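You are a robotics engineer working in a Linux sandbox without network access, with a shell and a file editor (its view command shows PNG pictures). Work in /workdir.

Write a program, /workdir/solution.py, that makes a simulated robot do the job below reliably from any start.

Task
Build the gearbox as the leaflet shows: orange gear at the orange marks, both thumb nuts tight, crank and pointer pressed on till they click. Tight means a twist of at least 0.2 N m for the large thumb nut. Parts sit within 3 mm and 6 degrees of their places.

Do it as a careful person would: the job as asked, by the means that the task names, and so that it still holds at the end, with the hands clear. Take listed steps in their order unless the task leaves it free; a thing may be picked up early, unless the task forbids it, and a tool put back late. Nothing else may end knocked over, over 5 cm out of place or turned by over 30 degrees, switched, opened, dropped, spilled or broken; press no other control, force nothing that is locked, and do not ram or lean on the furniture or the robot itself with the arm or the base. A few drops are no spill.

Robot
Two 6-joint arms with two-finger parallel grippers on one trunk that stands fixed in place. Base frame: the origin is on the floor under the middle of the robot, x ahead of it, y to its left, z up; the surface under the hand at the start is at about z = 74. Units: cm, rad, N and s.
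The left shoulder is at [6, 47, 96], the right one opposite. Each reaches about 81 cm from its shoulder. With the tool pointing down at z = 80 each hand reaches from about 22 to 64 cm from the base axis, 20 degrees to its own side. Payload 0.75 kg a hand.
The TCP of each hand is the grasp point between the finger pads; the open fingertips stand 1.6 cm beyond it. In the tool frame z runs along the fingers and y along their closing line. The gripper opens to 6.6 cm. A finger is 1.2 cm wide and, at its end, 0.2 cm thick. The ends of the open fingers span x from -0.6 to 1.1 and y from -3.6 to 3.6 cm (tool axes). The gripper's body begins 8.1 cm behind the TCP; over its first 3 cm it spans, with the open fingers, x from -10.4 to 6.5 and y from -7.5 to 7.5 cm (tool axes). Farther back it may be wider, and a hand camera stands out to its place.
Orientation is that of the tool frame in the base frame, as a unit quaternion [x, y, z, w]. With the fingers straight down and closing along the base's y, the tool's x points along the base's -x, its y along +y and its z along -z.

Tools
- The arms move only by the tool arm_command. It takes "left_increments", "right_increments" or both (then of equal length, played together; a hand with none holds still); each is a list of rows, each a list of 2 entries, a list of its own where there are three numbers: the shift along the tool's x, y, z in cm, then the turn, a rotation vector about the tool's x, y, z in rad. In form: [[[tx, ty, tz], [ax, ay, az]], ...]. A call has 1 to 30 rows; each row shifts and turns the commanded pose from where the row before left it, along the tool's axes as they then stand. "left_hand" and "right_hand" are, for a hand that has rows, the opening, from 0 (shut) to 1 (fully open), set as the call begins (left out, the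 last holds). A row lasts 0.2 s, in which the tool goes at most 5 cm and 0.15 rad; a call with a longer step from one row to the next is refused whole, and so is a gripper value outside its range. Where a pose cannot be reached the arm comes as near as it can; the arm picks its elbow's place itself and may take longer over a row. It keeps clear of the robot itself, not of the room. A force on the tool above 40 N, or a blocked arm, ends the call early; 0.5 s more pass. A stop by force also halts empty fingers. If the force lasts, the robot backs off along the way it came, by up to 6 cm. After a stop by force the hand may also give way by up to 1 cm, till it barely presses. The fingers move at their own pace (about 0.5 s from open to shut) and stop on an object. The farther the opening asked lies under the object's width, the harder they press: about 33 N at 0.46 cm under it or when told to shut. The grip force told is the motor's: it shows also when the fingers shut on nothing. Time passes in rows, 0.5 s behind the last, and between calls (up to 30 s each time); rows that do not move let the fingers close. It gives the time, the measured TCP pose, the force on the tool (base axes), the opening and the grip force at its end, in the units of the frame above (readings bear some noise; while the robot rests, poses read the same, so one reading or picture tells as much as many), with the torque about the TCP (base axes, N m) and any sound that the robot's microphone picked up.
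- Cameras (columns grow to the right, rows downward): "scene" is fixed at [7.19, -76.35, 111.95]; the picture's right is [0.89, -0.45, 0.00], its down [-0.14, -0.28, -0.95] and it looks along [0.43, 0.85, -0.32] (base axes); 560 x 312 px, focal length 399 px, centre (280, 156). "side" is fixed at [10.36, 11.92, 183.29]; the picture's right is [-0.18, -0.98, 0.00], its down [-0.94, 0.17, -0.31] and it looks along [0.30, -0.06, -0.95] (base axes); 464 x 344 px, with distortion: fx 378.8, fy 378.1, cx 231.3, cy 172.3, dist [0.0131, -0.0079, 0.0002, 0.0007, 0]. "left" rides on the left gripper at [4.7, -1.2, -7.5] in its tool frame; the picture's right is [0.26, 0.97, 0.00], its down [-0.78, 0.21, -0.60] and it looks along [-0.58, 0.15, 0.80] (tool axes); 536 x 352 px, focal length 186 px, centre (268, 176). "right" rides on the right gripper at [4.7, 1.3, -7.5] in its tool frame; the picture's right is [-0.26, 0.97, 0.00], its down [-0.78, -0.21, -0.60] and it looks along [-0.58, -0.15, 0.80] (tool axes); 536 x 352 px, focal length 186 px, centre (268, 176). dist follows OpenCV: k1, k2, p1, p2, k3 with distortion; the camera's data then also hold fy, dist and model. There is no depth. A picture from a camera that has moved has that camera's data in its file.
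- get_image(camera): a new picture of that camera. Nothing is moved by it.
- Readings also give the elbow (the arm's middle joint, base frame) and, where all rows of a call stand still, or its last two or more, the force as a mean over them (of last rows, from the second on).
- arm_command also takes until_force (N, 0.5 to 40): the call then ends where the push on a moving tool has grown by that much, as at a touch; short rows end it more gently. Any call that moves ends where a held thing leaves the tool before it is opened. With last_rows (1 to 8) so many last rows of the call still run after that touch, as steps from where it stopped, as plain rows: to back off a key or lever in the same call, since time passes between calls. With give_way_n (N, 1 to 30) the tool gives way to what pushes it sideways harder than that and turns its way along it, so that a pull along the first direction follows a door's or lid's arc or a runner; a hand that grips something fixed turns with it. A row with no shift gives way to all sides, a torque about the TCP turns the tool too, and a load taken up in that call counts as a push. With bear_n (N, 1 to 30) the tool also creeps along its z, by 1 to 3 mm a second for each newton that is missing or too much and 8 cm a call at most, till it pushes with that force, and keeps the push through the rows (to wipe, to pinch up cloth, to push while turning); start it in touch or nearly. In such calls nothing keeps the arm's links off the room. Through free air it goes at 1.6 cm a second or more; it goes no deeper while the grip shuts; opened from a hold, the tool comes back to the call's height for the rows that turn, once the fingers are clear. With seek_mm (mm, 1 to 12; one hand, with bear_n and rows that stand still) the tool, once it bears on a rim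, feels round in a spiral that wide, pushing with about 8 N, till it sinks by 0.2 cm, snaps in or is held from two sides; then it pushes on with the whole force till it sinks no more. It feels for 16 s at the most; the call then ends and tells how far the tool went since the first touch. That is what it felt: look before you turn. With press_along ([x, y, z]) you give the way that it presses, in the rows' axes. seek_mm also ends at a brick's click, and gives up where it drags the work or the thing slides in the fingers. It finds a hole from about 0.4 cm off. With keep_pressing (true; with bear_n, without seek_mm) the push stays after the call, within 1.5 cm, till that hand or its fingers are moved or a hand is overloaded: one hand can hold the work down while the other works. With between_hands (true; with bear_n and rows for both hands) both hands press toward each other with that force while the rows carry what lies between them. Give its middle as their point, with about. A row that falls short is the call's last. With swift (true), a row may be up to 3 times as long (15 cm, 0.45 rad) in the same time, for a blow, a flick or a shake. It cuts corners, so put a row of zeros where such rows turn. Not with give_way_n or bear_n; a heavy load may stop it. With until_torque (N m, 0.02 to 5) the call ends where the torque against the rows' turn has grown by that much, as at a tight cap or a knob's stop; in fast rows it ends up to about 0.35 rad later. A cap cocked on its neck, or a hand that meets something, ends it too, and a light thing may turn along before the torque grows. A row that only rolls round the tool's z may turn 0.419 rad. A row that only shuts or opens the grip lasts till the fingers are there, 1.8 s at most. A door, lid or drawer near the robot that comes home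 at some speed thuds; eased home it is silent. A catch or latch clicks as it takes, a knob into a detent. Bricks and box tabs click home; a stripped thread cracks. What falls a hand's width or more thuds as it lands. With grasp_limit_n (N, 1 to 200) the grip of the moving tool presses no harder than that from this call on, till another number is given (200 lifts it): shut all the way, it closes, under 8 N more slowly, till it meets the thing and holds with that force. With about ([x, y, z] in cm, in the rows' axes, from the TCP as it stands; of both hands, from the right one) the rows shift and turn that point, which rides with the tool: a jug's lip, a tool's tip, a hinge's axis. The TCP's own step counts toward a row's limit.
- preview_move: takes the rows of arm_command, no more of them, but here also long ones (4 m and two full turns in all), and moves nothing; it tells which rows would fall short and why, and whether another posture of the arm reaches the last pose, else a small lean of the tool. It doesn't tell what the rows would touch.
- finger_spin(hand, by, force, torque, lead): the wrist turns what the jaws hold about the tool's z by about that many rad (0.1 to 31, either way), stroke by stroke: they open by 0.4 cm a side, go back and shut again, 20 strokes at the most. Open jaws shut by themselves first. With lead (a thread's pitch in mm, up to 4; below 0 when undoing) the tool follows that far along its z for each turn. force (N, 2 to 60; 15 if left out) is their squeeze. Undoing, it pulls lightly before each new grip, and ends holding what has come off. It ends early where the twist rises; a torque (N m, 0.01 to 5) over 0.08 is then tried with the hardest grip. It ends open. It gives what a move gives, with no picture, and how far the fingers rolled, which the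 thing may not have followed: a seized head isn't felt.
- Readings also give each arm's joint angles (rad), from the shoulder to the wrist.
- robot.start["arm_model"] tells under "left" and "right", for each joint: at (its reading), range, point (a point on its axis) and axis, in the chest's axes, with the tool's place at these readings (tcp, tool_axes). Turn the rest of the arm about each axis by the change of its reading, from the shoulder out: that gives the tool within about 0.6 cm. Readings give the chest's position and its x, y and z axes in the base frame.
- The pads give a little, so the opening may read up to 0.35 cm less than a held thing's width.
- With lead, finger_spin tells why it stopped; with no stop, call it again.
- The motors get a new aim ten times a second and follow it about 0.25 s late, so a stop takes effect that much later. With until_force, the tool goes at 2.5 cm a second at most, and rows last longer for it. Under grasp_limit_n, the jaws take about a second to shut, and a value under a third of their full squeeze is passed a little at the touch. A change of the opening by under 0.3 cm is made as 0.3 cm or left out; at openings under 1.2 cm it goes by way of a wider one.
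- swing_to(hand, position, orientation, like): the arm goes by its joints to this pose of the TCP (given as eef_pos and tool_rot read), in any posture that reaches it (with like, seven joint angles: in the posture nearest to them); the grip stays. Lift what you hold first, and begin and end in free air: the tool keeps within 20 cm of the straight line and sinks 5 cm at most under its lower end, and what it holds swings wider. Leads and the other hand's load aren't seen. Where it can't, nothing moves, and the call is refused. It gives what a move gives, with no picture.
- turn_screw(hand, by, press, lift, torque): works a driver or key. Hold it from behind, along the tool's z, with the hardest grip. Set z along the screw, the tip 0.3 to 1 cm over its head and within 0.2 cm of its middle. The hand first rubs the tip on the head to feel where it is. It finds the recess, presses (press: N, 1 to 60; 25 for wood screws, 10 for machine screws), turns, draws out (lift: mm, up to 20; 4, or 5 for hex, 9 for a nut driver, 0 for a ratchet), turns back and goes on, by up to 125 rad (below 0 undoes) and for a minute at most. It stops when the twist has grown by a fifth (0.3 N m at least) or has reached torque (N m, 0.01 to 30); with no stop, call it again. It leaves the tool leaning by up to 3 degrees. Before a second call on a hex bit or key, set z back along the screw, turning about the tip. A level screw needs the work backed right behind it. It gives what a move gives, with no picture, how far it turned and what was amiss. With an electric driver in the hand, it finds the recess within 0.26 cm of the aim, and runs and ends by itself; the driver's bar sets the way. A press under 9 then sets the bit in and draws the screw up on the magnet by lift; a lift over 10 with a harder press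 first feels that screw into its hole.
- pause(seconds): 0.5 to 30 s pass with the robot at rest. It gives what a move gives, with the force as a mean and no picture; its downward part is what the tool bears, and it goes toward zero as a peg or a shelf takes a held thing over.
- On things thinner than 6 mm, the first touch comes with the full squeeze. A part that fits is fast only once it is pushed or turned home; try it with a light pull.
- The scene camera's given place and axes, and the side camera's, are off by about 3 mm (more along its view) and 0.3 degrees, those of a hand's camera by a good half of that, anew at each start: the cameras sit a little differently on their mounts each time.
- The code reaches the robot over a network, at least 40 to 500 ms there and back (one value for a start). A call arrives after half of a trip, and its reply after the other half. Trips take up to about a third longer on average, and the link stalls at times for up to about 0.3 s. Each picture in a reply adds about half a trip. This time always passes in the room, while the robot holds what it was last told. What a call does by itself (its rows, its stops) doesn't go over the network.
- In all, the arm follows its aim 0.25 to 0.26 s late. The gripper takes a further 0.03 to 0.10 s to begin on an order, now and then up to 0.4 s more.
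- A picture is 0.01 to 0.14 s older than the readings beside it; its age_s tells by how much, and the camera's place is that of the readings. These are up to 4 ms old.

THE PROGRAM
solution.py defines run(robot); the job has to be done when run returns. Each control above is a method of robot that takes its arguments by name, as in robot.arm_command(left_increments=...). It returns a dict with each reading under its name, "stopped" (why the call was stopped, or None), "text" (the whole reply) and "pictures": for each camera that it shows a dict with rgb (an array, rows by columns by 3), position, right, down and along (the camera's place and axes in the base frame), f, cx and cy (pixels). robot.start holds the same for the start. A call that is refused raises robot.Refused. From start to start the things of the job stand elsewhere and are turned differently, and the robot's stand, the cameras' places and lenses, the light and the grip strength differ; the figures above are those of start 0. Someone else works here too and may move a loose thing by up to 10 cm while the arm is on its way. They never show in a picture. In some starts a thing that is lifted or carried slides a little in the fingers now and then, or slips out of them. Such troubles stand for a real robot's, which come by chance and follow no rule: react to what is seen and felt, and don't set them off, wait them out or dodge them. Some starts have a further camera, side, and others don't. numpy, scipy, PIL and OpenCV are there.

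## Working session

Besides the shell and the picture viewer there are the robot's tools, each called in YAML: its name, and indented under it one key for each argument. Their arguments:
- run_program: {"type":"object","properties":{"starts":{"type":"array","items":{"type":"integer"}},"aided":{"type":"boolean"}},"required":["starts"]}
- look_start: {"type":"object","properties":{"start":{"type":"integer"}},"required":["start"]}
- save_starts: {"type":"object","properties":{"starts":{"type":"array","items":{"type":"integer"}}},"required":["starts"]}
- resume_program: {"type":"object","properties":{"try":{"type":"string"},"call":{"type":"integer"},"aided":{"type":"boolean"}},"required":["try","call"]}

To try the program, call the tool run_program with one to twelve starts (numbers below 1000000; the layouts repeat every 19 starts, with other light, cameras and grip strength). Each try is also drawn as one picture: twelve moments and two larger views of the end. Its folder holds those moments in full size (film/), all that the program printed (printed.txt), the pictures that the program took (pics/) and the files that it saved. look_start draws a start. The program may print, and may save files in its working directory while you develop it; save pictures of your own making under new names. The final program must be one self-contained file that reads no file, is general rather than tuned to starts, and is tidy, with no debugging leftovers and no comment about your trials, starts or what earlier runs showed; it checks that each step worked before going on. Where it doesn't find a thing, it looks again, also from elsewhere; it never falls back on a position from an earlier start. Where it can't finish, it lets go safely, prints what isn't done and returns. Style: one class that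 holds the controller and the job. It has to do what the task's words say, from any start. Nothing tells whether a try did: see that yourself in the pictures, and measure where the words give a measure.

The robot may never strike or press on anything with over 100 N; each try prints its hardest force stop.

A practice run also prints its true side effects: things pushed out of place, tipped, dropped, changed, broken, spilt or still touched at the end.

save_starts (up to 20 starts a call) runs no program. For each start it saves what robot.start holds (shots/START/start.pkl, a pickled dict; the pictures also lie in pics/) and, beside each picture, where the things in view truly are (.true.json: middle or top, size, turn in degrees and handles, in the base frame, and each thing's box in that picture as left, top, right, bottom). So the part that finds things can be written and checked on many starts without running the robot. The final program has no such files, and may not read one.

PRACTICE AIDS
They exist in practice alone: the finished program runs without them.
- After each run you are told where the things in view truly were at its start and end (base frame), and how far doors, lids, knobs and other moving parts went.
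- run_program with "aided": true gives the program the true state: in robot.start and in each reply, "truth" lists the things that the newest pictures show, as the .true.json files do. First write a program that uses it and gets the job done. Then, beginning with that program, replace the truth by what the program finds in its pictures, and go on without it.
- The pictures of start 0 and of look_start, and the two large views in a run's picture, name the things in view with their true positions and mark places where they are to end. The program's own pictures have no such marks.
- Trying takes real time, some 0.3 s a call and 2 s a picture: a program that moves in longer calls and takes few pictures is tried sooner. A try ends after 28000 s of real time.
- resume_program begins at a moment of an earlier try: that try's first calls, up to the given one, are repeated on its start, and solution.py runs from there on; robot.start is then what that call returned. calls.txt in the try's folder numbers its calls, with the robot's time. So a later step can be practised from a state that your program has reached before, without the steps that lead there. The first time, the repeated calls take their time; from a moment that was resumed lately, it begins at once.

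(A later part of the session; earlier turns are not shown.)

```bash
cd /workdir; cat src/a_geo.py src/b_shapes.py
```

```text
import math
from types import SimpleNamespace as Record

import cv2
import numpy as np
from scipy.linalg import block_diag
from scipy.spatial import ConvexHull
from scipy.spatial.transform import Rotation

cv2.setNumThreads(1)
UP = np.array([0., 0., 1.])
DOWN = np.diag([-1., 1., -1.])
TABLE = 74.


# ---------------------------------------------------------------- frames

def turn(vector):
    """Rotation matrix of a rotation vector."""
    return cv2.Rodrigues(np.asarray(vector, float).reshape(3))[0]


def turn_vector(rot):
    return Rotation.from_matrix(rot).as_rotvec()


def about_y(angle):
    c, s = math.cos(angle), math.sin(angle)
    return np.array([[c, 0, s], [0, 1, 0], [-s, 0, c]])


def about_z(angle):
    c, s = math.cos(angle), math.sin(angle)
    return np.array([[c, -s, 0], [s, c, 0], [0, 0, 1]])


def aligning(start, end):
    """The shortest rotation that takes one unit vector to another."""
    axis = np.cross(start, end)
    size = np.linalg.norm(axis)
    return turn(axis / size * math.atan2(size, start @ end) if size > 1e-9 else [0, math.pi * (start @ end < 0), 0])


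def frame(place=(0, 0, 0), rot=None):
    out = np.eye(4)
    out[:3, 3] = place
    if rot is not None:
        out[:3, :3] = rot
    return out


def inverse(f):
    return frame(-f[:3, :3].T @ f[:3, 3], f[:3, :3].T)


def apply(f, points):
    return np.asarray(points) @ f[:3, :3].T + f[:3, 3]


def shifted(f, by):
    return frame(f[:3, 3] + by, f[:3, :3])


def shifted_all(frames, height):
    return np.array([shifted(f, height * UP) for f in frames])


def spun(f, angle):
    return frame(f[:3, 3], f[:3, :3] @ about_z(angle))


def turned(f, vector, about):
    """A frame turned by a rotation vector about a point."""
    rot = turn(vector)
    return frame(about + rot @ (f[:3, 3] - about), rot @ f[:3, :3])


def lever(place, rot):
    """Maps a shift and a turn about a place, in the axes rot, to a twist about the origin."""
    return np.block([[rot, np.cross(np.eye(3), place) @ rot], [np.zeros((3, 3)), rot]])


def tilt_of(f):
    return math.acos(min(1., max(-1., f[2, 2])))


def ramp(value, low, high):
    return np.clip((value - low) / (high - low), 0, 1)


def select(record, keep):
    return Record(**{name: value[keep] for name, value in vars(record).items()})


# ---------------------------------------------------------------- arm

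UPPER_ARM, ELBOW_BEND, FOREARM, WRIST = math.hypot(30, 6), math.atan2(6, 30), 30., 20.
STRETCH = 59.4
STIFFNESS = np.array([4300., 26500., 22700., 1040., 3700., 1040.])
FRICTION, LOAD_FRICTION = np.array([5.6, 4.4, 2.7, 1.4, 1., 4.7]) / 1000, .43
FINGERTIP = np.array([.36, 0., 1.61])


def links(shoulder, q):
    """The tool's frame, and a point on the axis and the axis of each joint."""
    upper = about_z(q[0]) @ about_y(q[1])
    elbow = shoulder + upper @ [6., 0., 30.]
    fore = upper @ about_y(q[2])
    wrist = elbow + fore[:, 2] * FOREARM
    hand = fore @ about_z(q[3]) @ about_y(q[4])
    return (frame(wrist + hand[:, 2] * WRIST, hand @ about_z(q[5])),
            np.array([shoulder, shoulder, elbow, wrist, wrist, wrist]),
            np.array([UP, upper[:, 1], upper[:, 1], fore[:, 2], hand[:, 1], hand[:, 2]]))


def joints_for(shoulder, pose, stretch=UPPER_ARM + FOREARM - 1e-6):
    """Joint angles for one or many tool poses, with the wrist drawn in where it is too far, and the wrist's distance."""
    x, y, z = np.moveaxis(pose[..., :3, 3] - WRIST * pose[..., :3, 2] - shoulder, -1, 0)
    distance = np.sqrt(x ** 2 + y ** 2 + z ** 2)
    drawn = np.minimum(distance, stretch)
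    bend = np.arccos(np.clip((drawn ** 2 - UPPER_ARM ** 2 - FOREARM ** 2) / (2 * UPPER_ARM * FOREARM), -1, 1))
    lean = np.arccos(np.clip(z / drawn, -1, 1)) - np.arctan2(FOREARM * np.sin(bend), UPPER_ARM + FOREARM * np.cos(bend))
    heading = np.arctan2(y, x)
    c, s, cos, sin = (f(angle)[..., None] for angle in (heading, lean + bend) for f in (np.cos, np.sin))
    outward, across = c * pose[..., 0, :3] + s * pose[..., 1, :3], c * pose[..., 1, :3] - s * pose[..., 0, :3]
    under, along = cos * outward - sin * pose[..., 2, :3], sin * outward + cos * pose[..., 2, :3]
    return np.stack([heading, lean - ELBOW_BEND, bend + ELBOW_BEND, np.arctan2(across[..., 2], under[..., 2]),
                     np.arccos(np.clip(along[..., 2], -1, 1)), np.arctan2(along[..., 1], -along[..., 0])], -1), distance


def sag(shoulder, q, push):
    """How far the arm's weight and a push of the fingertips bend each joint away from its command."""
    tool, points, axes = links(shoulder, q)
    torque = np.zeros((6, 3))
    for point, force, carriers in ((points[2], -7.4 * UP, 2), (points[3], -8 * UP, 3), (apply(tool, FINGERTIP), -.5 * UP - push, 6)):
        torque[:carriers] += np.cross(point - points[:carriers], force)
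    return (torque * axes).sum(1) / STIFFNESS


def leaning(heading, tilt):
    """The tool's orientation with level closing line, the fingers leaning toward a heading."""
    return about_z(heading) @ about_y(-tilt) @ DOWN


# ---------------------------------------------------------------- solids

def ring(radius, centre=(0, 0), count=24):
    angle = np.arange(count) * 2 * np.pi / count
    radius = radius * (1 + np.pi ** 2 / (3 * count ** 2))
    return np.add(centre, radius * np.c_[np.cos(angle), np.sin(angle)])


def rectangle(left, right, near, far):
    return np.array([[left, near], [right, near], [right, far], [left, far]], float)


def rounded(half_length, half_width, radius):
    """A rectangle with round corners and further points along its long sides."""
    corner = ring(radius, count=16)
    corners = corner + np.sign(corner + 1e-9) * [half_length - radius, half_width - radius]
    sides = [[x, y] for x in np.linspace(-.8, .8, 9) * half_length for y in (-half_width, half_width)]
    return np.vstack([corners, sides])


def solid(colour, *layers, sign=1, sigma=1., shows=None):
    """Convex hull of outlines, each given as (points, height); a single one is a flat patch.

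    Its edge is looked for in the map of its colour (sign -1: it has less of it than what lies around),
    and trusted to sigma, one number or one for each layer. A patch with less of it may show another colour.
    """
    points = np.vstack([np.c_[outline, np.full(len(outline), z)] for outline, z in layers])
    sigmas = np.repeat(np.broadcast_to(sigma, len(layers)), [len(outline) for outline, _ in layers])
    flat = len(layers) == 1
    planes = None if flat else np.unique(ConvexHull(points).equations.round(4), axis=0)
    return Record(points=points, planes=planes, colour=colour, sign=sign, sigmas=sigmas, flat=flat,
                  shows=colour if sign > 0 else shows)


def cylinder(colour, radius, low, high, centre=(0, 0), chamfer=0., count=24, **more):
    layers = [(ring(radius, centre, count), low + chamfer), (ring(radius, centre, count), high - chamfer)]
    layers += [(ring(radius - chamfer, centre, count), z) for z in (low, high) if chamfer]
    return solid(colour, *layers, **more)


def prism(colour, outline, low, high, **more):
    return solid(colour, (outline, low), (outline, high), **more)


def depth_in(part, points):
    """How far the points lie outside a solid, at the least; below zero inside."""
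    return (points @ part.planes[:, :3].T + part.planes[:, 3]).max(1)


def cloud(solids, spacing):
    """Points spread over the surfaces of solids."""
    found = []
    for part in solids:
        for a, b, c in part.points[ConvexHull(part.points).simplices]:
            count = int(max(np.linalg.norm(b - a), np.linalg.norm(c - a), np.linalg.norm(c - b)) / spacing * 1.5) + 1
            u, v = np.array([(i, j) for i in range(count + 1) for j in range(count + 1 - i)]).T / count
            found.append(a + np.outer(u, b - a) + np.outer(v, c - a))
    found = np.vstack(found)
    found = found[np.argsort(-np.linalg.norm(found - found.mean(0), axis=1))]
    return found[np.unique(np.round(found / spacing), axis=0, return_index=True)[1]]


def hidden(solids, eye, points, margin):
    """Which of the points lie behind one of the solids, seen from the eye (all in the solids' frame)."""
    out = np.zeros(len(points), bool)
    rays = points - eye
    for part in solids:
        slope = rays @ part.planes[:, :3].T + 1e-12
        cross = (margin - part.planes[:, 3] - part.planes[:, :3] @ eye) / slope
        enter = np.where(slope < 0, cross, 0).max(1)
        out |= (enter < np.minimum(np.where(slope > 0, cross, 1).min(1), .975)) & (enter > 0)
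    return out


# ---------------------------------------------------------------- pictures

WOOD = np.array([210., 181., 131.])
REDNESS = np.array([1, -.5, -.5])
COLOURS = (None, 'orange', 'yellow', 'green', 'blue', 'red', 'seal', 'dark', 'white')


def wood_gain(rgb):
    """Gains per channel that bring the table top in a picture to its standard colour."""
    pixels = rgb[::3, ::3].reshape(-1, 3).astype(float) + 4
    x, y = np.log(pixels[:, 0] / pixels[:, 1]), np.log(pixels[:, 1] / pixels[:, 2])
    wood = (x > .03) & (x < .35) & (y > .18) & (y < .6) & (pixels[:, 0] > 110) & (pixels[:, 0] < 256)
    return (WOOD + 4) / np.median(pixels[wood], axis=0) if wood.sum() > 400 else None


def colour_maps(rgb):
    """For each colour a picture that is higher on things of that colour than around them."""
    r, g, b = cv2.split(cv2.log(cv2.GaussianBlur(rgb, (0, 0), .8) + 6))
    x, y = r - g, g - b
    lit = ramp(np.maximum(r, np.maximum(g, b)), 3.3, 3.7)
    return {
        'orange': lit * ramp(x, .25, .5) * ramp(y - .35 * x, .1, .3),
        'yellow': lit * ramp(y, .5, .85) * ramp(x, .42, .3) * ramp(x, -.35, -.2),
        'green': lit * ramp(x, -.08, -.45) * ramp(y, -.15, .05),
        'blue': lit * ramp(y, -.15, -.6) * ramp(x, .25, .1),
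        'red': lit * ramp(x, .35, .75) * ramp(y - .35 * x, .15, -.05) * ramp(y, -.3, -.18),
        'seal': lit * ramp(x - np.abs(y), .03, .3),
        'dark': -1.2 * r,
        'white': 2.5 * b,
    }


def colour_masks(view):
    """For each colour, and for wood and for pale grey, the pixels that have it, by one or more thresholds."""
    r, g, b = cv2.split(cv2.GaussianBlur(view.rgb, (0, 0), .8) + 6)
    x, y = np.log(r / g), np.log(g / b)
    grey = (np.hypot(x, y) < .22) | (np.maximum(r, np.maximum(g, b)) < 45)
    masks = {colour: [view.maps[colour] > .5] for colour in COLOURS[1:6]}
    masks['seal'] = [view.maps['seal'] > level for level in (.5, .2)]
    masks['dark'] = [grey & (g < level) for level in (105, 130, 80)]
    masks['white'] = [grey & (b > level) for level in (222, 200, 240)]
    masks['wood'] = [(np.abs(x - .145) < .1) & (np.abs(y - .33) < .15) & (r > 80)]
    masks['pale'] = [(np.hypot(x, y - .03) < .15) & (g > 115)]
    return masks


def project(view, points):
    """Pixels of points that are given in the camera's frame."""
    return view.f * points[:, :2] / np.maximum(points[:, 2:], .05) + view.centre


def pick(picture, pixels, outside=None):
    pixels = pixels.astype(np.float32)
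    border = cv2.BORDER_REPLICATE if outside is None else cv2.BORDER_CONSTANT
    return cv2.remap(picture, pixels[..., 0], pixels[..., 1], cv2.INTER_LINEAR, borderMode=border, borderValue=outside or 0)


def hull(view, points):
    """The corners of a convex thing's outline: their numbers and their pixels."""
    ahead = np.flatnonzero(points[:, 2] > .8)
    if len(ahead) < 3:
        return ahead[:0], np.zeros((0, 2))
    pixels = project(view, points[ahead])
    order = cv2.convexHull(pixels.astype(np.float32), returnPoints=False)[:, 0]
    return ahead[order], pixels[order]


def fill(mask, pixels, value=255):
    if len(pixels) > 2:
        cv2.fillConvexPoly(mask, np.round(np.clip(pixels, -2e4, 2e4) * 8).astype(np.int32), value, shift=3)


def paint(view, solids, to_camera, size, corner=0., zoom=1.):
    """Draws solids into a window of the picture; each pixel holds the number of its colour."""
    out = np.zeros(size, np.uint8)
    placed = [(part, apply(to_camera, part.points)) for part in solids]
    for part, seen in sorted(placed, key=lambda item: 0 if item[0].flat else -np.linalg.norm(item[1].mean(0))):
        if not (part.flat and to_camera[:3, 2] @ seen[0] > 0):
            fill(out, (hull(view, seen)[1] - corner + .5) * zoom - .5, COLOURS.index(part.shows))
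    return out


def middle_of(mask):
    moments = cv2.moments(mask.astype(np.float32))
    return np.array([moments['m10'], moments['m01']]) / (moments['m00'] + 1e-9)


def grown(mask, pixels):
    return cv2.dilate(mask.astype(np.uint8), np.ones((2 * pixels + 1,) * 2, np.uint8)) > 0


def filled(mask, convex):
    """A patch without its holes, or its convex hull."""
    contours = cv2.findContours(mask.astype(np.uint8), cv2.RETR_EXTERNAL, cv2.CHAIN_APPROX_SIMPLE)[0]
    contours = [cv2.convexHull(np.vstack(contours))] if convex else contours
    return cv2.drawContours(np.zeros(mask.shape, np.uint8), contours, -1, 1, -1) > 0


def climb(score, pose, moves, sizes=(1, .5, .25)):
    """Tries the moves, each a function of a pose and a size, for as long as they raise the score."""
    best = score(pose)
    for size in sizes:
        for _ in range(5):
            before = best
            for move in moves:
                for sign in (1, -1):
                    trial = move(pose, sign * size)
                    value = score(trial)
                    if value > best:
                        best, pose = value, trial
                        break
            if best < before + .003:
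                break
    return best, pose


def outline(view, solids, to_camera, step=3.):
    """Points on the outline of a thing, in its own frame, with their normals in the picture."""
    shapes, filled, rows = [], {}, []
    for part in solids:
        seen = apply(to_camera, part.points)
        order, pixels = hull(view, seen)
        if len(order) > 2 and not (part.flat and to_camera[:3, 2] @ seen[0] > 0):
            shapes.append((part, order, pixels, seen[:, 2]))
            if not part.flat:
                fill(filled.setdefault(part.colour, np.zeros(view.free.shape, np.uint8)), pixels)
    for part, order, pixels, depth in shapes:
        after = np.roll(order, -1)
        side = np.roll(pixels, -1, 0) - pixels
        length = np.hypot(*side.T) + 1e-9
        ends = np.cumsum(length)
        at = np.arange(step / 2, min(ends[-1], 6000), step)
        k = np.searchsorted(ends, at)
        share = 1 - (ends[k] - at) / length[k]
        first, second = order[k], after[k]
        weight = share * depth[first] / (share * depth[first] + (1 - share) * depth[second])
        pixel = pixels[k] + share[:, None] * side[k]
        normal = side[k][:, ::-1] * [1, -1] / length[k][:, None]
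        sigma = np.maximum(part.sigmas[first], part.sigmas[second])
        keep = (pixel > 3).all(1) & (pixel < np.array(view.free.shape[::-1]) - 4).all(1) & np.isfinite(sigma)
        if keep.any():
            keep &= pick(view.free, pixel[None])[0] > 200
            if not part.flat:
                keep &= pick(filled[part.colour], (pixel + 1.8 * normal)[None])[0] < 100
            points = part.points[first] + weight[:, None] * (part.points[second] - part.points[first])
            rows.append((points[keep], part.sign * normal[keep], np.full(keep.sum(), part.colour), sigma[keep]))
    rows.append((np.zeros((0, 3)), np.zeros((0, 2)), np.zeros(0, str), np.zeros(0)))
    return Record(**dict(zip(('points', 'normals', 'colours', 'sigmas'), map(np.concatenate, zip(*rows)))))


def find_edges(view, pixels, normals, colours, reach):
    """How far along its normal each point's edge lies, and how clear it is."""
    offsets = np.arange(-reach - 4, reach + 5.)
    lines = pixels[:, None] + offsets[None, :, None] * normals[:, None]
    level = np.zeros(lines.shape[:2], np.float32)
    for colour in set(colours):
        mine = colours == colour
        level[mine] = pick(view.maps[colour], lines[mine])
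    score = (level[:, 2:-6] + level[:, 3:-5] - level[:, 5:-3] - level[:, 6:-2]) / 2
    free = pick(view.free, lines) > 200
    score = (np.minimum(score, .6) + .05 * score) * (free[:, 4:-4] & free[:, 2:-6] & free[:, 6:-2])
    best = np.argmax(score * np.exp(-.5 * (offsets[4:-4] / reach) ** 2), 1)
    clear, coarse = score[np.arange(len(pixels)), best], offsets[4:-4][best]
    fine = np.arange(-3, 3.1, .5)
    lines = pixels[:, None] + (coarse[:, None] + fine)[..., None] * normals[:, None]
    along = normals[:, None, ::-1] * [.7, -.7]
    rgb = pick(view.rgb, lines + along) + pick(view.rgb, lines - along)
    change = rgb[:, 1:4].sum(1) - rgb[:, -4:-1].sum(1)
    change[colours == 'seal'] = REDNESS
    slope = np.maximum(np.einsum('nkc,nc->nk', rgb[:, :-2] - rgb[:, 2:], change), 0)
    slope = np.maximum(slope - .5 * slope.max(1, keepdims=True), 0) + 1e-9
    return coarse + slope @ fine[1:-1] / slope.sum(1), clear


# ---------------------------------------------------------------- the gripper and the parts

WIDEST = 6.6
TIP_HALF = .49
DECK = 2.15
POCKETS = (-6., -2., 2., 6.)
STUDS = (-10.2, 10.2)
STUD_TOP = 9.9
LEAFLET, LEAFLET_LEAN = (42., 29.7), .42
TILTS = np.radians([0, 8, 15, 22, 29, 36, 42, 47, 52])
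ANY_TILTS = np.r_[TILTS, np.radians([60, 70, 80, 95, 110, -25, -45, -60, -75, -95])]


def finger(side, opening):
    """The solids of a finger: its tapering end, its bow and its root."""
    def section(left, right, inner, outer, z):
        return rectangle(left, right, side * (opening / 2 + inner), side * (opening / 2 + outer)), z
    return [solid('dark', section(-.13, .85, 0, .19, 1.61), section(-2.2, 2.12, .54, 2.73, -4.5)),
            solid('dark', section(-2.2, 2.4, .1, 2.7, -4.5), section(-2.2, 3.2, .1, 2.9, -5.5),
                  section(-2.2, 2.6, .1, 3., -6.5)),
            solid('dark', section(-2.2, 2.6, .1, 3., -6.3), section(-2.2, 2.2, .1, 4.2, -8.1))]


HAND_BODY = [prism(None, rectangle(-3.5, 3.5, -7.5, 7.5), -12., -8.1),
             prism(None, rectangle(-10.4, -3, -2.6, 2.6), -14., -8.1),
             prism(None, rectangle(2.9, 6.5, -3.1, 3.1), -11., -6.5),
             cylinder(None, 4.2, -22., -12., count=8)]


def grips(points, width, headings=(0.,), tilts=TILTS, cost=0.):
    """Tool frames in a part's frame, with the lowest corner of the fingertips at the level of a point."""
    found = []
    for point in points:
        for heading in headings:
            for tilt in tilts:
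                rot = leaning(heading, tilt)
                along = np.clip(tilt, -.33, .33)
                place = point + UP * (TIP_HALF - abs(along)) * abs(math.sin(tilt)) - rot @ (FINGERTIP + [along, 0, 0])
                found.append(Record(frame=frame(place, rot), width=width, tilt=tilt, cost=cost))
    return found


def shape(colour, edges, bulk, holds=(), rests=(), symmetry=0, teeth=None, stable=(0,), regrip=2.5, looks=None, level=.2):
    """A kind of part. Symmetry counts its like positions about z (0: round); rests are ways it can lie."""
    points = np.vstack([part.points for part in bulk])
    centre = (points.min(0) + points.max(0)) / 2
    rests = [aligning(np.array(down) / np.linalg.norm(down), -UP) for down in [-UP, *rests]]
    return Record(colour=colour, edges=edges, bulk=bulk, grips=list(holds), symmetry=symmetry, teeth=teeth,
                  rests=rests, stable=[rests[k] for k in stable], regrip=regrip,
                  looks=looks or [part for part in edges if part.shows], level=TABLE + level, points=points, cloud=cloud(bulk, .8), centre=centre,
                  radius=np.linalg.norm(points - centre, axis=1).max())


def gear_shape(colour, count, low, height, pinion):
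    pitch, high = count / 8, low + .78
    core = [cylinder(colour, .472, 0, height, chamfer=.09, count=16), cylinder(colour, .736, 1.6, 5.95, count=16)]
    if pinion:
        core.append(cylinder(colour, 1.45, high, high + 1.05, count=16, sigma=np.inf))
    tooth = np.array([(pitch + r, side * w) for r, w in ((-.4, .18), (0, .13), (.22, .06)) for side in (-1, 1)])
    teeth = [prism(colour, tooth @ about_z(2 * np.pi * k / count)[:2, :2], low, high) for k in range(count)]
    lying = [(low + .1, 0, -pitch + .2), (height - high, 0, pitch - .2)]
    return shape(colour, core + [cylinder(colour, pitch - .31, low, high)] + teeth,
                 core + [cylinder(colour, pitch + .1, low, high, count=16)],
                 grips([(0, 0, height - 1.4)], .95, tilts=ANY_TILTS), lying, stable=[2 if count < 12 else 1],
                 teeth=Record(count=count, radius=pitch + .05, level=(low + high) / 2),
                 looks=core + [cylinder(colour, pitch + .03, low, high, count=16)])


def base_shape():
    block = solid('dark', (rounded(11.7, 4.18, .4), DECK), (rounded(11.75, 4.26, .4), .45), sigma=(1, 4))
    marks = [solid('dark', (rectangle(-11.22, -7.8, side * 1.98, side * 3.66), DECK), sign=-1, shows='orange')
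             for side in (-1, 1)]
    studs = [cylinder(None, .42, DECK, STUD_TOP, (x, 0), count=8) for x in STUDS]
    return shape('dark', [block] + marks, [prism('dark', rectangle(-11.7, 11.7, -4.2, 4.2), .1, DECK)] + studs, symmetry=1, level=.1)


def bearing_shape():
    seal = [solid('seal', (ring(1.13), .8)), solid('seal', (ring(.67), .8), sign=-1)]
    return shape('seal', seal, [cylinder(None, 1.3, 0, .8, count=12)], grips([(0, 0, .5)], 2.6), level=.7)


def sleeve_shape():
    body = [cylinder('dark', .79, 0, 5, chamfer=.05)]
    return shape('dark', body, [cylinder('dark', .79, 0, 5, count=12)], grips([(0, 0, 3.3)], 1.6, tilts=ANY_TILTS), [(1, 0, 0)])


def bridge_shape():
    holes = [(ring(1.33, (x, 0)), 1.) for x in POCKETS] + [(ring(.44, (x, 0)), 1.) for x in STUDS]
    edges = [solid('white', (rounded(11.62, 1.81, .43), 1.))] + [solid('white', hole, sign=-1, sigma=2) for hole in holes]
    return shape('white', edges, [prism('white', rectangle(-11.6, 11.6, -1.8, 1.8), 0, 1)],
                 grips([(0, 0, .1)], 3.6, tilts=TILTS[:7]) + grips([(-4, 0, .1), (4, 0, .1)], 3.6, tilts=TILTS[:6], cost=3),
                 symmetry=2, level=1.1)


def nut_shape():
    body = cylinder('blue', 1.31, 0, 1.3, chamfer=.08, sigma=1.5)
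    return shape('blue', [body, solid('blue', (ring(.55), 1.3), sign=-1)], [cylinder('blue', 1.31, 0, 1.3, count=12)],
                 grips([(0, 0, .3)], 2.65), [(1, 0, 0)])


def crank_shape():
    arm = np.vstack([ring(.68, count=16), ring(.68, (2.41, 0), 16)])
    parts = [cylinder('orange', .945, 0, 1.6, chamfer=.05), prism('orange', arm, 1.15, 1.57),
             cylinder('dark', .63, 1.57, 3.73, (2.41, 0), chamfer=.06)]
    sides = [(-.13, side, .08) for side in (-1, 1)]
    holds = grips([(0, 0, .4)], 1.9, (0, np.pi), TILTS[:6])
    holds += grips([(1.06, 0, .8)], 4.05, (np.pi / 2, -np.pi / 2), np.r_[TILTS, -TILTS[6:]])
    return shape('orange', parts, parts, holds, sides + [(1.15, 0, -2.15), (-2.13, 0, 2.7)], symmetry=1)


def pointer_shape():
    parts = [cylinder('red', .937, 0, 1.58, chamfer=.04), prism('red', np.vstack([ring(.937), [2.57, 0]]), 1.2, 1.58)]
    holds = grips([(0, 0, .45)], 1.9, np.radians([0, 20, -20, 180, 160, 200]))
    return shape('red', parts, parts, holds, [(0, 0, 1), (1.2, 0, -1.63), (.36, .93, 0), (.36, -.93, 0)], symmetry=1)
```

```bash
cd /workdir; cat src/c_core.py
```

```text
# ---------------------------------------------------------------- the controller

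JOINT_OFFSET = np.array([.015, .012, .014, .04, .022, .05])
JOINT_WANDER = np.array([.002, .002, .003, .006, .005, .006])
NO_PUSH = np.zeros(3)
FREE = 1e3
AREA = np.array([[14, -62], [90, 82]])
GRID = np.mgrid[AREA[0, 0]:AREA[1, 0], AREA[0, 1]:AREA[1, 1], TABLE:TABLE + 1].reshape(3, -1).T


def tool_for(target, held, like=None):
    """The tool pose that brings a part held so to the target; with like, the part may spin to keep the tool so."""
    if like is None:
        return target @ inverse(held)
    rot = aligning(like @ held[:3, 2], target[:3, 2]) @ like
    return frame(target[:3, 3] - rot @ held[:3, 3], rot)


def cheapest_way(cost, regrip):
    """The cost and the (grip, place) pairs of the cheapest way from place 0 to place 1, in up to four grips."""
    reached, steps, best = np.r_[0, np.full(cost.shape[1] - 1, np.inf)], [], (np.inf, [])
    for count in range(4):
        taken = reached + cost
        put = taken.min(1)[:, None] + cost + regrip * (count > 0)
        steps.append((taken.argmin(1), put.argmin(0)))
        reached = put.min(0)
        if reached[1] < best[0]:
            way, place = [], 1
            for source, by in reversed(steps):
                way = [(by[place], source[by[place]]), (by[place], place)] + way
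                place = source[by[place]]
            best = reached[1], way
        reached[:2] = np.inf
    return best


class Setback(Exception):
    """Something went wrong that another attempt may put right."""


class Unfinished(Exception):
    """A step could not be done."""


class GearboxBuilder:
    """Builds the gearbox with two soft arms.

    One Kalman filter holds the poses of all parts, the errors of the joints and the mounts of the hand cameras.
    Every picture corrects it by the parts' outlines, and every move is aimed with it.
    """

    def __init__(self, robot):
        self.robot = robot
        self.cov = np.zeros((0, 0))
        self.things = []
        self.hands = [self.new_hand(name) for name in ('left', 'right')]
        self.base = self.new_part('base', base_shape())
        bearing, sleeve, nut = bearing_shape(), sleeve_shape(), nut_shape()
        self.gears = [self.new_part(f'{colour} gear', gear_shape(colour, *more)) for colour, *more in (
            ('orange', 10, 1.68, 9.3, False), ('blue', 22, 1.74, 7.7, True),
            ('yellow', 22, 2.74, 7.7, True), ('green', 22, 3.74, 9.3, False))]
        self.pointer = self.new_part('pointer', pointer_shape())
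        self.crank = self.new_part('crank', crank_shape())
        self.sleeves = [self.new_part('sleeve', sleeve) for _ in STUDS]
        self.bridge = self.new_part('bridge', bridge_shape())
        self.nuts = [self.new_part('thumb nut', nut) for _ in STUDS]
        self.bearings = [self.new_part('bearing', bearing) for _ in range(8)]
        self.parts = [thing for thing in self.things if thing.shape]
        self.leaflet = None
        self.wood, self.paper = np.zeros((2, len(GRID)))
        self.reply = robot.start

    # ------------------------------------------------------------ what is known

    def new_thing(self, name, sigmas, **more):
        at = slice(len(self.cov), len(self.cov) + len(sigmas))
        self.cov = block_diag(self.cov, np.diag(np.square(sigmas)))
        self.things.append(Record(**{'name': name, 'at': at, 'parent': None, 'pose': None, 'shape': None, **more}))
        return self.things[-1]

    def new_part(self, name, kind):
        return self.new_thing(name, np.zeros(6), shape=kind, seat=None, support=None, last=None)

    def new_hand(self, name):
        start = self.robot.start
        shoulder = np.add(start['arm_model'][name]['point'][1], np.round(start['chest position'], 1))
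        hand = self.new_thing(name, np.r_[JOINT_OFFSET, JOINT_WANDER], shoulder=shoulder, side=np.sign(shoulder[1]),
                              error=np.zeros(12), held=None, joints=None, gain=np.ones(3), bias=np.zeros(6), push=NO_PUSH, synced=False, parked=False)
        self.read(hand, start)
        hand.command = links(shoulder, hand.joints)[0]
        picture = start['pictures'][name]
        axes = Rotation.from_matrix(np.array([picture[key] for key in ('right', 'down', 'along')]).T).as_matrix()
        hand.camera = self.new_thing('camera', [.15, .15, .2, .004, .004, .004], parent=hand,
                                     pose=inverse(hand.command) @ frame(picture['position'], axes))
        return hand

    def read(self, hand, reply):
        pose = frame(reply[f'{hand.name}_eef_pos'], Rotation.from_quat(reply[f'{hand.name}_tool_rot']).as_matrix())
        self.set_joints(hand, joints_for(hand.shoulder, pose)[0])
        hand.opening = reply[f'{hand.name}_opening']
        hand.force = np.array(reply.get(f'{hand.name}_mean force', reply[f'{hand.name}_wrist_force']))

    def set_joints(self, hand, joints):
        """The joints' passing errors fade as the arm moves on."""
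        if hand.joints is not None:
            kept = math.exp(-np.linalg.norm(joints - hand.joints))
            at = slice(hand.at.start + 6, hand.at.stop)
            hand.error[6:] *= kept
            self.cov[at] *= kept
            self.cov[:, at] *= kept
            self.cov[at, at] += np.diag(JOINT_WANDER ** 2 * (1 - kept ** 2))
        hand.joints = joints

    def pose_of(self, thing):
        if hasattr(thing, 'joints'):
            return links(thing.shoulder, thing.joints + thing.error[:6] + thing.error[6:])[0]
        return thing.pose if thing.parent is None else self.pose_of(thing.parent) @ thing.pose

    def jacobian(self, thing):
        """The twist of a thing about the origin for a change of each number in the filter."""
        if thing is None:
            return np.zeros((6, len(self.cov)))
        out = self.jacobian(thing.parent)
        if hasattr(thing, 'joints'):
            _, points, axes = links(thing.shoulder, thing.joints + thing.error[:6] + thing.error[6:])
            out[:, thing.at] = np.tile(np.c_[np.cross(points, axes), axes].T, 2)
        elif thing.at is not None:
            axes = np.eye(3) if thing.parent is None else self.pose_of(thing.parent)[:3, :3]
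            out[:, thing.at] = lever(self.pose_of(thing)[:3, 3], axes)
        return out

    def change(self, step):
        for thing in self.things:
            part = step[thing.at]
            if hasattr(thing, 'joints'):
                thing.error += part
            elif thing.pose is not None and part.any():
                thing.pose = frame(thing.pose[:3, 3] + part[:3], turn(part[3:]) @ thing.pose[:3, :3])

    def loosen(self, thing, sigmas, about=None):
        """Allows for a thing having shifted, and turned about a point, by about so much, in its parent's frame."""
        spread = lever(np.zeros(3) if about is None else about - thing.pose[:3, 3], np.eye(3)) * sigmas
        self.cov[thing.at, thing.at] += spread @ spread.T

    def assume(self, thing, pose, sigmas, parent=None):
        """Forgets what was known of a thing and takes it to be at a pose in its parent's frame."""
        thing.pose, thing.parent = pose, parent
        self.cov[thing.at] = self.cov[:, thing.at] = 0
        self.loosen(thing, sigmas)

    def attach(self, thing, parent, sigmas):
        """From now on the thing rides with this parent."""
        pose = self.pose_of(thing)
        carrier = np.eye(4) if parent is None else self.pose_of(parent)
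        rows = np.linalg.solve(lever(pose[:3, 3], carrier[:3, :3]), self.jacobian(thing) - self.jacobian(parent))
        self.cov[thing.at] = rows @ self.cov
        self.cov[:, thing.at] = self.cov @ rows.T
        thing.pose, thing.parent = inverse(carrier) @ pose, parent
        self.loosen(thing, sigmas)

    def pin(self, thing, other, pose, sigmas, axes):
        """Takes as measured that a thing stands to another as it would at this pose; the sigmas are in the given axes."""
        now = self.pose_of(thing)
        rows = np.linalg.solve(lever(now[:3, 3], axes), self.jacobian(thing) - self.jacobian(other))
        miss = np.r_[(pose - now)[:3, 3] @ axes, turn_vector(pose[:3, :3] @ now[:3, :3].T) @ axes]
        gain = self.cov @ rows.T @ np.linalg.inv(rows @ self.cov @ rows.T + np.diag(np.square(sigmas)))
        self.change(gain @ miss)
        self.cov -= gain @ rows @ self.cov

    # ------------------------------------------------------------ seeing

    def photograph(self, hand):
        picture = self.robot.get_image(camera=hand.name)['pictures'][hand.name]
        rgb = picture['rgb'][:int(picture['cy'] + .4 * picture['f'])]
        gain = wood_gain(rgb)
        if gain is not None:
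            hand.gain = gain
        view = Record(hand=hand, joints=hand.joints, camera=self.pose_of(hand.camera), rgb=(rgb * hand.gain).astype(np.float32),
                      f=picture['f'], centre=np.array([picture['cx'], picture['cy']]) - .5)
        view.maps = colour_maps(view.rgb)
        view.masks = colour_masks(view)
        covered = np.zeros(rgb.shape[:2], np.uint8)
        for part in finger(-1, hand.opening) + finger(1, hand.opening):
            fill(covered, hull(view, apply(inverse(hand.camera.pose), part.points))[1])
        view.free = 255 - cv2.dilate(covered, np.ones((7, 7), np.uint8))
        return view

    def in_view(self, view, farthest=45.):
        to_camera = inverse(view.camera)
        found = []
        for part in self.parts:
            if part.pose is not None:
                centre = apply(to_camera @ self.pose_of(part), part.shape.centre)
                if -part.shape.radius < centre[2] and np.linalg.norm(centre) < farthest + part.shape.radius:
                    pixels = project(view, apply(to_camera @ self.pose_of(part), part.shape.points))
                    if (pixels.max(0) > 0).all() and (pixels.min(0) < view.free.shape[::-1]).all():
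                        found.append(part)
        return found

    def visible_outline(self, view, thing, others):
        camera, pose = self.pose_of(view.hand.camera), self.pose_of(thing)
        samples = outline(view, thing.shape.edges, inverse(camera) @ pose)
        points, eye = apply(pose, samples.points), camera[:3, 3]
        rays = (points - eye) / np.linalg.norm(points - eye, axis=1)[:, None]
        keep = np.ones(len(points), bool)
        for other in others:
            to_other = inverse(self.pose_of(other))
            toward = apply(inverse(to_other), other.shape.centre) - eye
            near = toward @ toward - (rays @ toward) ** 2 < (other.shape.radius + .3) ** 2
            solids = [part for part in other.shape.bulk if other is not thing or part.colour is None]
            if near.any() and (other is not thing or thing is self.base):
                keep[near] &= ~hidden(solids, apply(to_other, eye), apply(to_other, points[near]), .12)
        return select(samples, keep)

    def match_teeth(self, view, gear):
        """Spins a gear's model so that its teeth lie where the picture has them."""
        teeth = gear.shape.teeth
        angles = np.arange(8 * teeth.count) * np.pi / (4 * teeth.count)
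        points = np.c_[ring(teeth.radius, count=len(angles)), np.full(len(angles), teeth.level)]
        pixels = project(view, apply(inverse(self.pose_of(view.hand.camera)) @ self.pose_of(gear), points))[None]
        free = (pick(view.free, pixels)[0] > 200) & (pixels[0] > 0).all(1)
        level = pick(view.maps[gear.shape.colour], pixels)[0]
        level = (level - sum(np.roll(level, k) for k in range(-4, 4)) / 8) * free
        wave = level @ np.exp(1j * teeth.count * angles)
        if abs(wave) > 2:
            gear.pose = spun(gear.pose, np.angle(wave) / teeth.count)
            axis = gear.pose[:3, 2]
            self.cov[gear.at, gear.at][3:, 3:] += np.outer(axis, axis) * (.5 / teeth.count) ** 2

    def edge_rows(self, view, thing, samples, share, farthest=24):
        """How far the picture's edges lie from a thing's outline, and how a twist of the thing moves that."""
        camera = self.pose_of(view.hand.camera)
        points = apply(self.pose_of(thing), samples.points)
        seen = apply(inverse(camera), points)
        slope = np.c_[samples.normals, -(samples.normals * seen[:, :2]).sum(1) / seen[:, 2]]
        slope = view.f / seen[:, 2:] * slope @ camera[:3, :3].T
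        rows = np.c_[slope, np.cross(points, slope)]
        relative = self.jacobian(thing) - self.jacobian(view.hand.camera)
        spread = np.sqrt(np.maximum(((rows @ (relative @ self.cov @ relative.T)) * rows).sum(1), 0))
        reach = int(max(3, share * min(2.5 * np.percentile(spread, 80), farthest)))
        found, clear = find_edges(view, project(view, seen), samples.normals, samples.colours, reach)
        return Record(rows=rows, relative=relative, found=found, clear=clear > .14, sigmas=samples.sigmas, reach=reach)

    def correct(self, view, things, farthest=24):
        """Fits the things' outlines to the picture; each thing's support tells how much of its outline was found."""
        others, total, samples, gain = self.in_view(view), np.zeros(len(self.cov)), {}, None
        for thing in things:
            thing.support = None
        for stage, share in enumerate((1, .5, .25, .1, 0)):
            fits = []
            for thing in things:
                if stage in (0, 2):
                    if thing.shape.teeth:
                        self.match_teeth(view, thing)
                    samples[id(thing)] = self.visible_outline(view, thing, others)
                if len(samples[id(thing)].points) >= 14:
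                    fit = self.edge_rows(view, thing, samples[id(thing)], share, farthest)
                    if stage >= 3:
                        thing.support = np.mean(fit.clear & (np.abs(fit.found) < 1.2 + .3 * fit.sigmas))
                    if stage < 3 or thing.support > .4:
                        fits.append(fit)
            step, gain = self.solve(fits, total)
            self.change(step)
            total += step
        if gain is not None:
            self.cov -= gain @ self.cov
            self.cov = (self.cov + self.cov.T) / 2
        view.camera = self.pose_of(view.hand.camera)

    def solve(self, fits, total):
        """One robust step of the filter, given how far it has gone from its prior, and the filter's gain."""
        if not fits:
            return -total, None
        relative = np.vstack([fit.relative for fit in fits])
        spread = self.cov @ relative.T
        step = np.zeros(len(total))
        for _ in range(3):
            weights, pulls = [], []
            for fit in fits:
                scale = fit.sigmas * max(.6, fit.reach / 4)
                miss = (fit.found - fit.rows @ (fit.relative @ step)) / scale
                weight = fit.clear / scale ** 2 / (1 + miss ** 2) / max(1, len(scale) / 30)
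                swell = fit.rows.T @ weight / (weight.sum() + 1 / .25 ** 2)
                weights.append(fit.rows.T @ (fit.rows * weight[:, None]) - np.outer(swell, fit.rows.T @ weight))
                pulls.append(fit.rows.T @ (weight * fit.found) - swell * (weight @ fit.found))
            weight = block_diag(*weights)
            blend = spread @ np.linalg.inv(np.eye(len(weight)) + weight @ relative @ spread)
            step = blend @ (np.concatenate(pulls) + weight @ relative @ total) - total
        return step, blend @ weight @ relative

    def fit_mount(self, view):
        """Finds from the fingertips in the picture how the camera sits on the hand."""
        hand = view.hand
        tips = Record(parent=hand, pose=np.eye(4), at=None)
        total, free = np.zeros(len(self.cov)), view.free
        view.free = np.full_like(free, 255)
        for share in (1.3, .7, .4, .2, 0):
            samples = outline(view, [finger(side, hand.opening)[0] for side in (-1, 1)], inverse(hand.camera.pose))
            step, gain = self.solve([self.edge_rows(view, tips, select(samples, samples.points[:, 2] > -.8), share)], total)
            self.change(step)
            total += step
        self.cov -= gain @ self.cov
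        view.free = free

    def look(self, hand):
        view = self.photograph(hand)
        self.cov[hand.at, hand.at][6:, 6:] += np.diag(np.square(.25 * JOINT_WANDER))
        self.correct(view, self.in_view(view, 32.))
        return view
```

```bash
cd /workdir; cat src/d_motion.py
```

```text
    # ------------------------------------------------------------ moving

    def call(self, tool, **arguments):
        self.reply = getattr(self.robot, tool)(**arguments)
        for hand in self.hands:
            self.read(hand, self.reply)
        return self.reply

    def sync(self, hand):
        """Sets the commanded pose outright, in free air, so that it is known again."""
        try:
            reply = self.call('swing_to', hand=hand.name, position=hand.command[:3, 3].tolist(),
                              orientation=Rotation.from_matrix(hand.command[:3, :3]).as_quat().tolist(),
                              like=list(self.reply[f'{hand.name}_joint angles']))
            hand.synced = not reply['stopped']
        except self.robot.Refused:
            hand.synced = False

    def send(self, hand, poses, opening=None, **options):
        """Plays the poses as the hand's commands, one row each. True if the call ran to its end."""
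        rows = []
        for pose in poses:
            step = inverse(hand.command) @ pose
            vector = turn_vector(step[:3, :3])
            count = int(max(np.linalg.norm(step[:3, 3]) / 4.8, np.linalg.norm(vector) / .145)) + 1
            rows += [[(turn(-vector * k / count) @ step[:3, 3] / count).tolist(), (vector / count).tolist()]
                     for k in range(count)]
            hand.command = pose
        if opening is not None:
            options[f'{hand.name}_hand'] = min(1., opening / WIDEST)
        hand.parked = False
        for first in range(0, len(rows), 30):
            reply = self.call('arm_command', **{f'{hand.name}_increments': rows[first:first + 30]}, **options)
            if reply['stopped'] or 'out of reach' in reply['text']:
                hand.command, hand.synced = links(hand.shoulder, hand.joints)[0], False
                if hand.held and 'left the tool' in (reply['stopped'] or ''):
                    self.dropped(hand)
                return False
        return True

    def follow(self, hand, path, opening=None, push=NO_PUSH, free=False, **options):
        """Leads the joints along true joint angles, each command ahead by its joint's sag and friction.

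        The fingertips' push (N) changes to the new one on the way.
        From moves through free air, what the model of the joints misses is learnt.
        """
        path = np.array(path) - hand.error[:6] - hand.error[6:]
        mark, way = hand.joints - sag(hand.shoulder, hand.joints, hand.push), np.zeros(6)
        poses = [] if opening is None else [hand.command]
        for row, q in enumerate(path):
            bend = sag(hand.shoulder, q, hand.push + (push - hand.push) * (row + 1) / len(path))
            aim = q - bend
            moved = np.abs(aim - mark) > 7e-4
            way[moved], mark[moved] = np.sign(aim - mark)[moved], aim[moved]
            poses.append(links(hand.shoulder, aim - hand.bias + way * (FRICTION + LOAD_FRICTION * np.abs(bend)))[0])
        done = self.send(hand, poses, opening, **options)
        if done and free and hand.synced and not hand.push.any():
            hand.bias += .06 * np.clip(hand.joints - path[-1], -.005, .005) * np.abs(way)
        hand.push = push * done
        return done

    def lean(self, hand, push, rows=4):
        """Changes the fingertips' push where they are."""
        return self.follow(hand, [hand.joints + hand.error[:6] + hand.error[6:]] * rows, push=push)

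    def give(self, hand):
        """How far the fingertips yield to a push on something below them, in cm for each newton."""
        bent = [links(hand.shoulder, hand.joints + sag(hand.shoulder, hand.joints, push))[0] for push in (-UP, NO_PUSH)]
        return apply(bent[0], FINGERTIP)[2] - apply(bent[1], FINGERTIP)[2]

    def line(self, hand, start, goal, speed, about=np.zeros(3)):
        """Joint angles, one set a row, that take a point on the tool straight from one pose to another."""
        vector = turn_vector(goal[:3, :3] @ start[:3, :3].T)
        first, last = apply(start, about), apply(goal, about)
        count = int(max(np.linalg.norm(last - first), 18 * np.linalg.norm(vector)) / (.2 * speed) * 1.3) + 2
        poses = []
        for share in np.sin(np.arange(1, count + 1) / count * np.pi / 2):
            rot = turn(vector * share) @ start[:3, :3]
            poses.append(frame(first + share * (last - first) - rot @ about, rot))
        return list(joints_for(hand.shoulder, np.array(poses), STRETCH + .6)[0])

    def move(self, hand, goal, speed=5., **options):
        return self.follow(hand, self.line(hand, self.pose_of(hand), goal, speed), **options)

    def rise(self, hand, height, speed=4.):
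        return self.move(hand, shifted(self.pose_of(hand), height * UP), speed)

    def set_jaws(self, hand, opening, **options):
        self.send(hand, [hand.command], opening, **options)

    def clear_pose(self, hand, pose):
        """The pose, raised over all that stands on the table and drawn back from the leaflet."""
        points = np.vstack([FINGERTIP] + [part.points for part in HAND_BODY[:3]])
        if hand.held:
            points = np.vstack([points, apply(hand.held.pose, hand.held.shape.points)])
        floor = TABLE + (12.8 if self.crank.seat is None else 15.)
        pose = shifted(pose, UP * max(0, floor - apply(pose, points)[:, 2].min()))
        if self.leaflet is not None:
            along, up, out = apply(inverse(self.leaflet) @ pose, points).T
            beside = np.maximum(np.abs(along) - LEAFLET[0] / 2 - 2, 0) + np.maximum(up - LEAFLET[1] - 2, 0)
            pose = shifted(pose, self.leaflet[:3, 2] * max(0, (3 - 2 * beside - out).max()))
        return pose

    def travel(self, hand, goal, opening=None):
        """Goes up, across and down to the goal, with the other arm out of the way."""
        for other in self.hands:
            if other is not hand and not other.parked and abs(goal[1, 3]) < 40:
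                self.park(other)
        start = self.pose_of(hand)
        top, end = self.clear_pose(hand, start), self.clear_pose(hand, goal)
        path = self.line(hand, start, shifted(start, UP * (top[2, 3] - start[2, 3])), 12.) if top[2, 3] > start[2, 3] + .1 else []
        if not hand.synced:
            if path and not self.follow(hand, path):
                return False
            path = []
            self.sync(hand)
        first, last = (joints_for(hand.shoulder, pose, STRETCH)[0] for pose in (top, end))
        count = int(np.max(np.abs(last - first) / [.06, .07, .09, .11, .11, .13]) * 1.2) + 2
        for share in np.arange(1, count + 1) / count:
            pose = links(hand.shoulder, first + (last - first) * (share - .4 * np.sin(2 * np.pi * share) / np.pi))[0]
            path.append(joints_for(hand.shoulder, self.clear_pose(hand, pose), STRETCH)[0])
        return self.follow(hand, path + self.line(hand, end, goal, 10.), opening, free=True)

    def park(self, hand):
        hand.parked = self.travel(hand, frame([hand.shoulder[0] + 24, hand.side * 44, TABLE + 24], leaning(-.15 * hand.side, 0)))

    def viewing(self, hand, target, distance, heading=0., tilt=0.):
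        """A tool pose that has the target in the clear part of the picture, from a heading beside the arm's own."""
        x, y = (target - hand.shoulder)[:2]
        poses, leans = [], np.arange(-.45, .95, .05)
        for lean in leans:
            rot = leaning(math.atan2(y, x) + heading, lean)
            sight = rot @ hand.camera.pose[:3, :3] @ [0, -.4, .92]
            poses.append(frame(target - distance * sight - rot @ hand.camera.pose[:3, 3], rot))
        q, reach = joints_for(hand.shoulder, np.array(poses))
        awkward = np.maximum(np.abs(reach - 44) - 13, 0) + 20 * np.maximum(q[:, 4] - 2, 0)
        return poses[np.argmin(awkward + np.abs(leans - tilt))]
```

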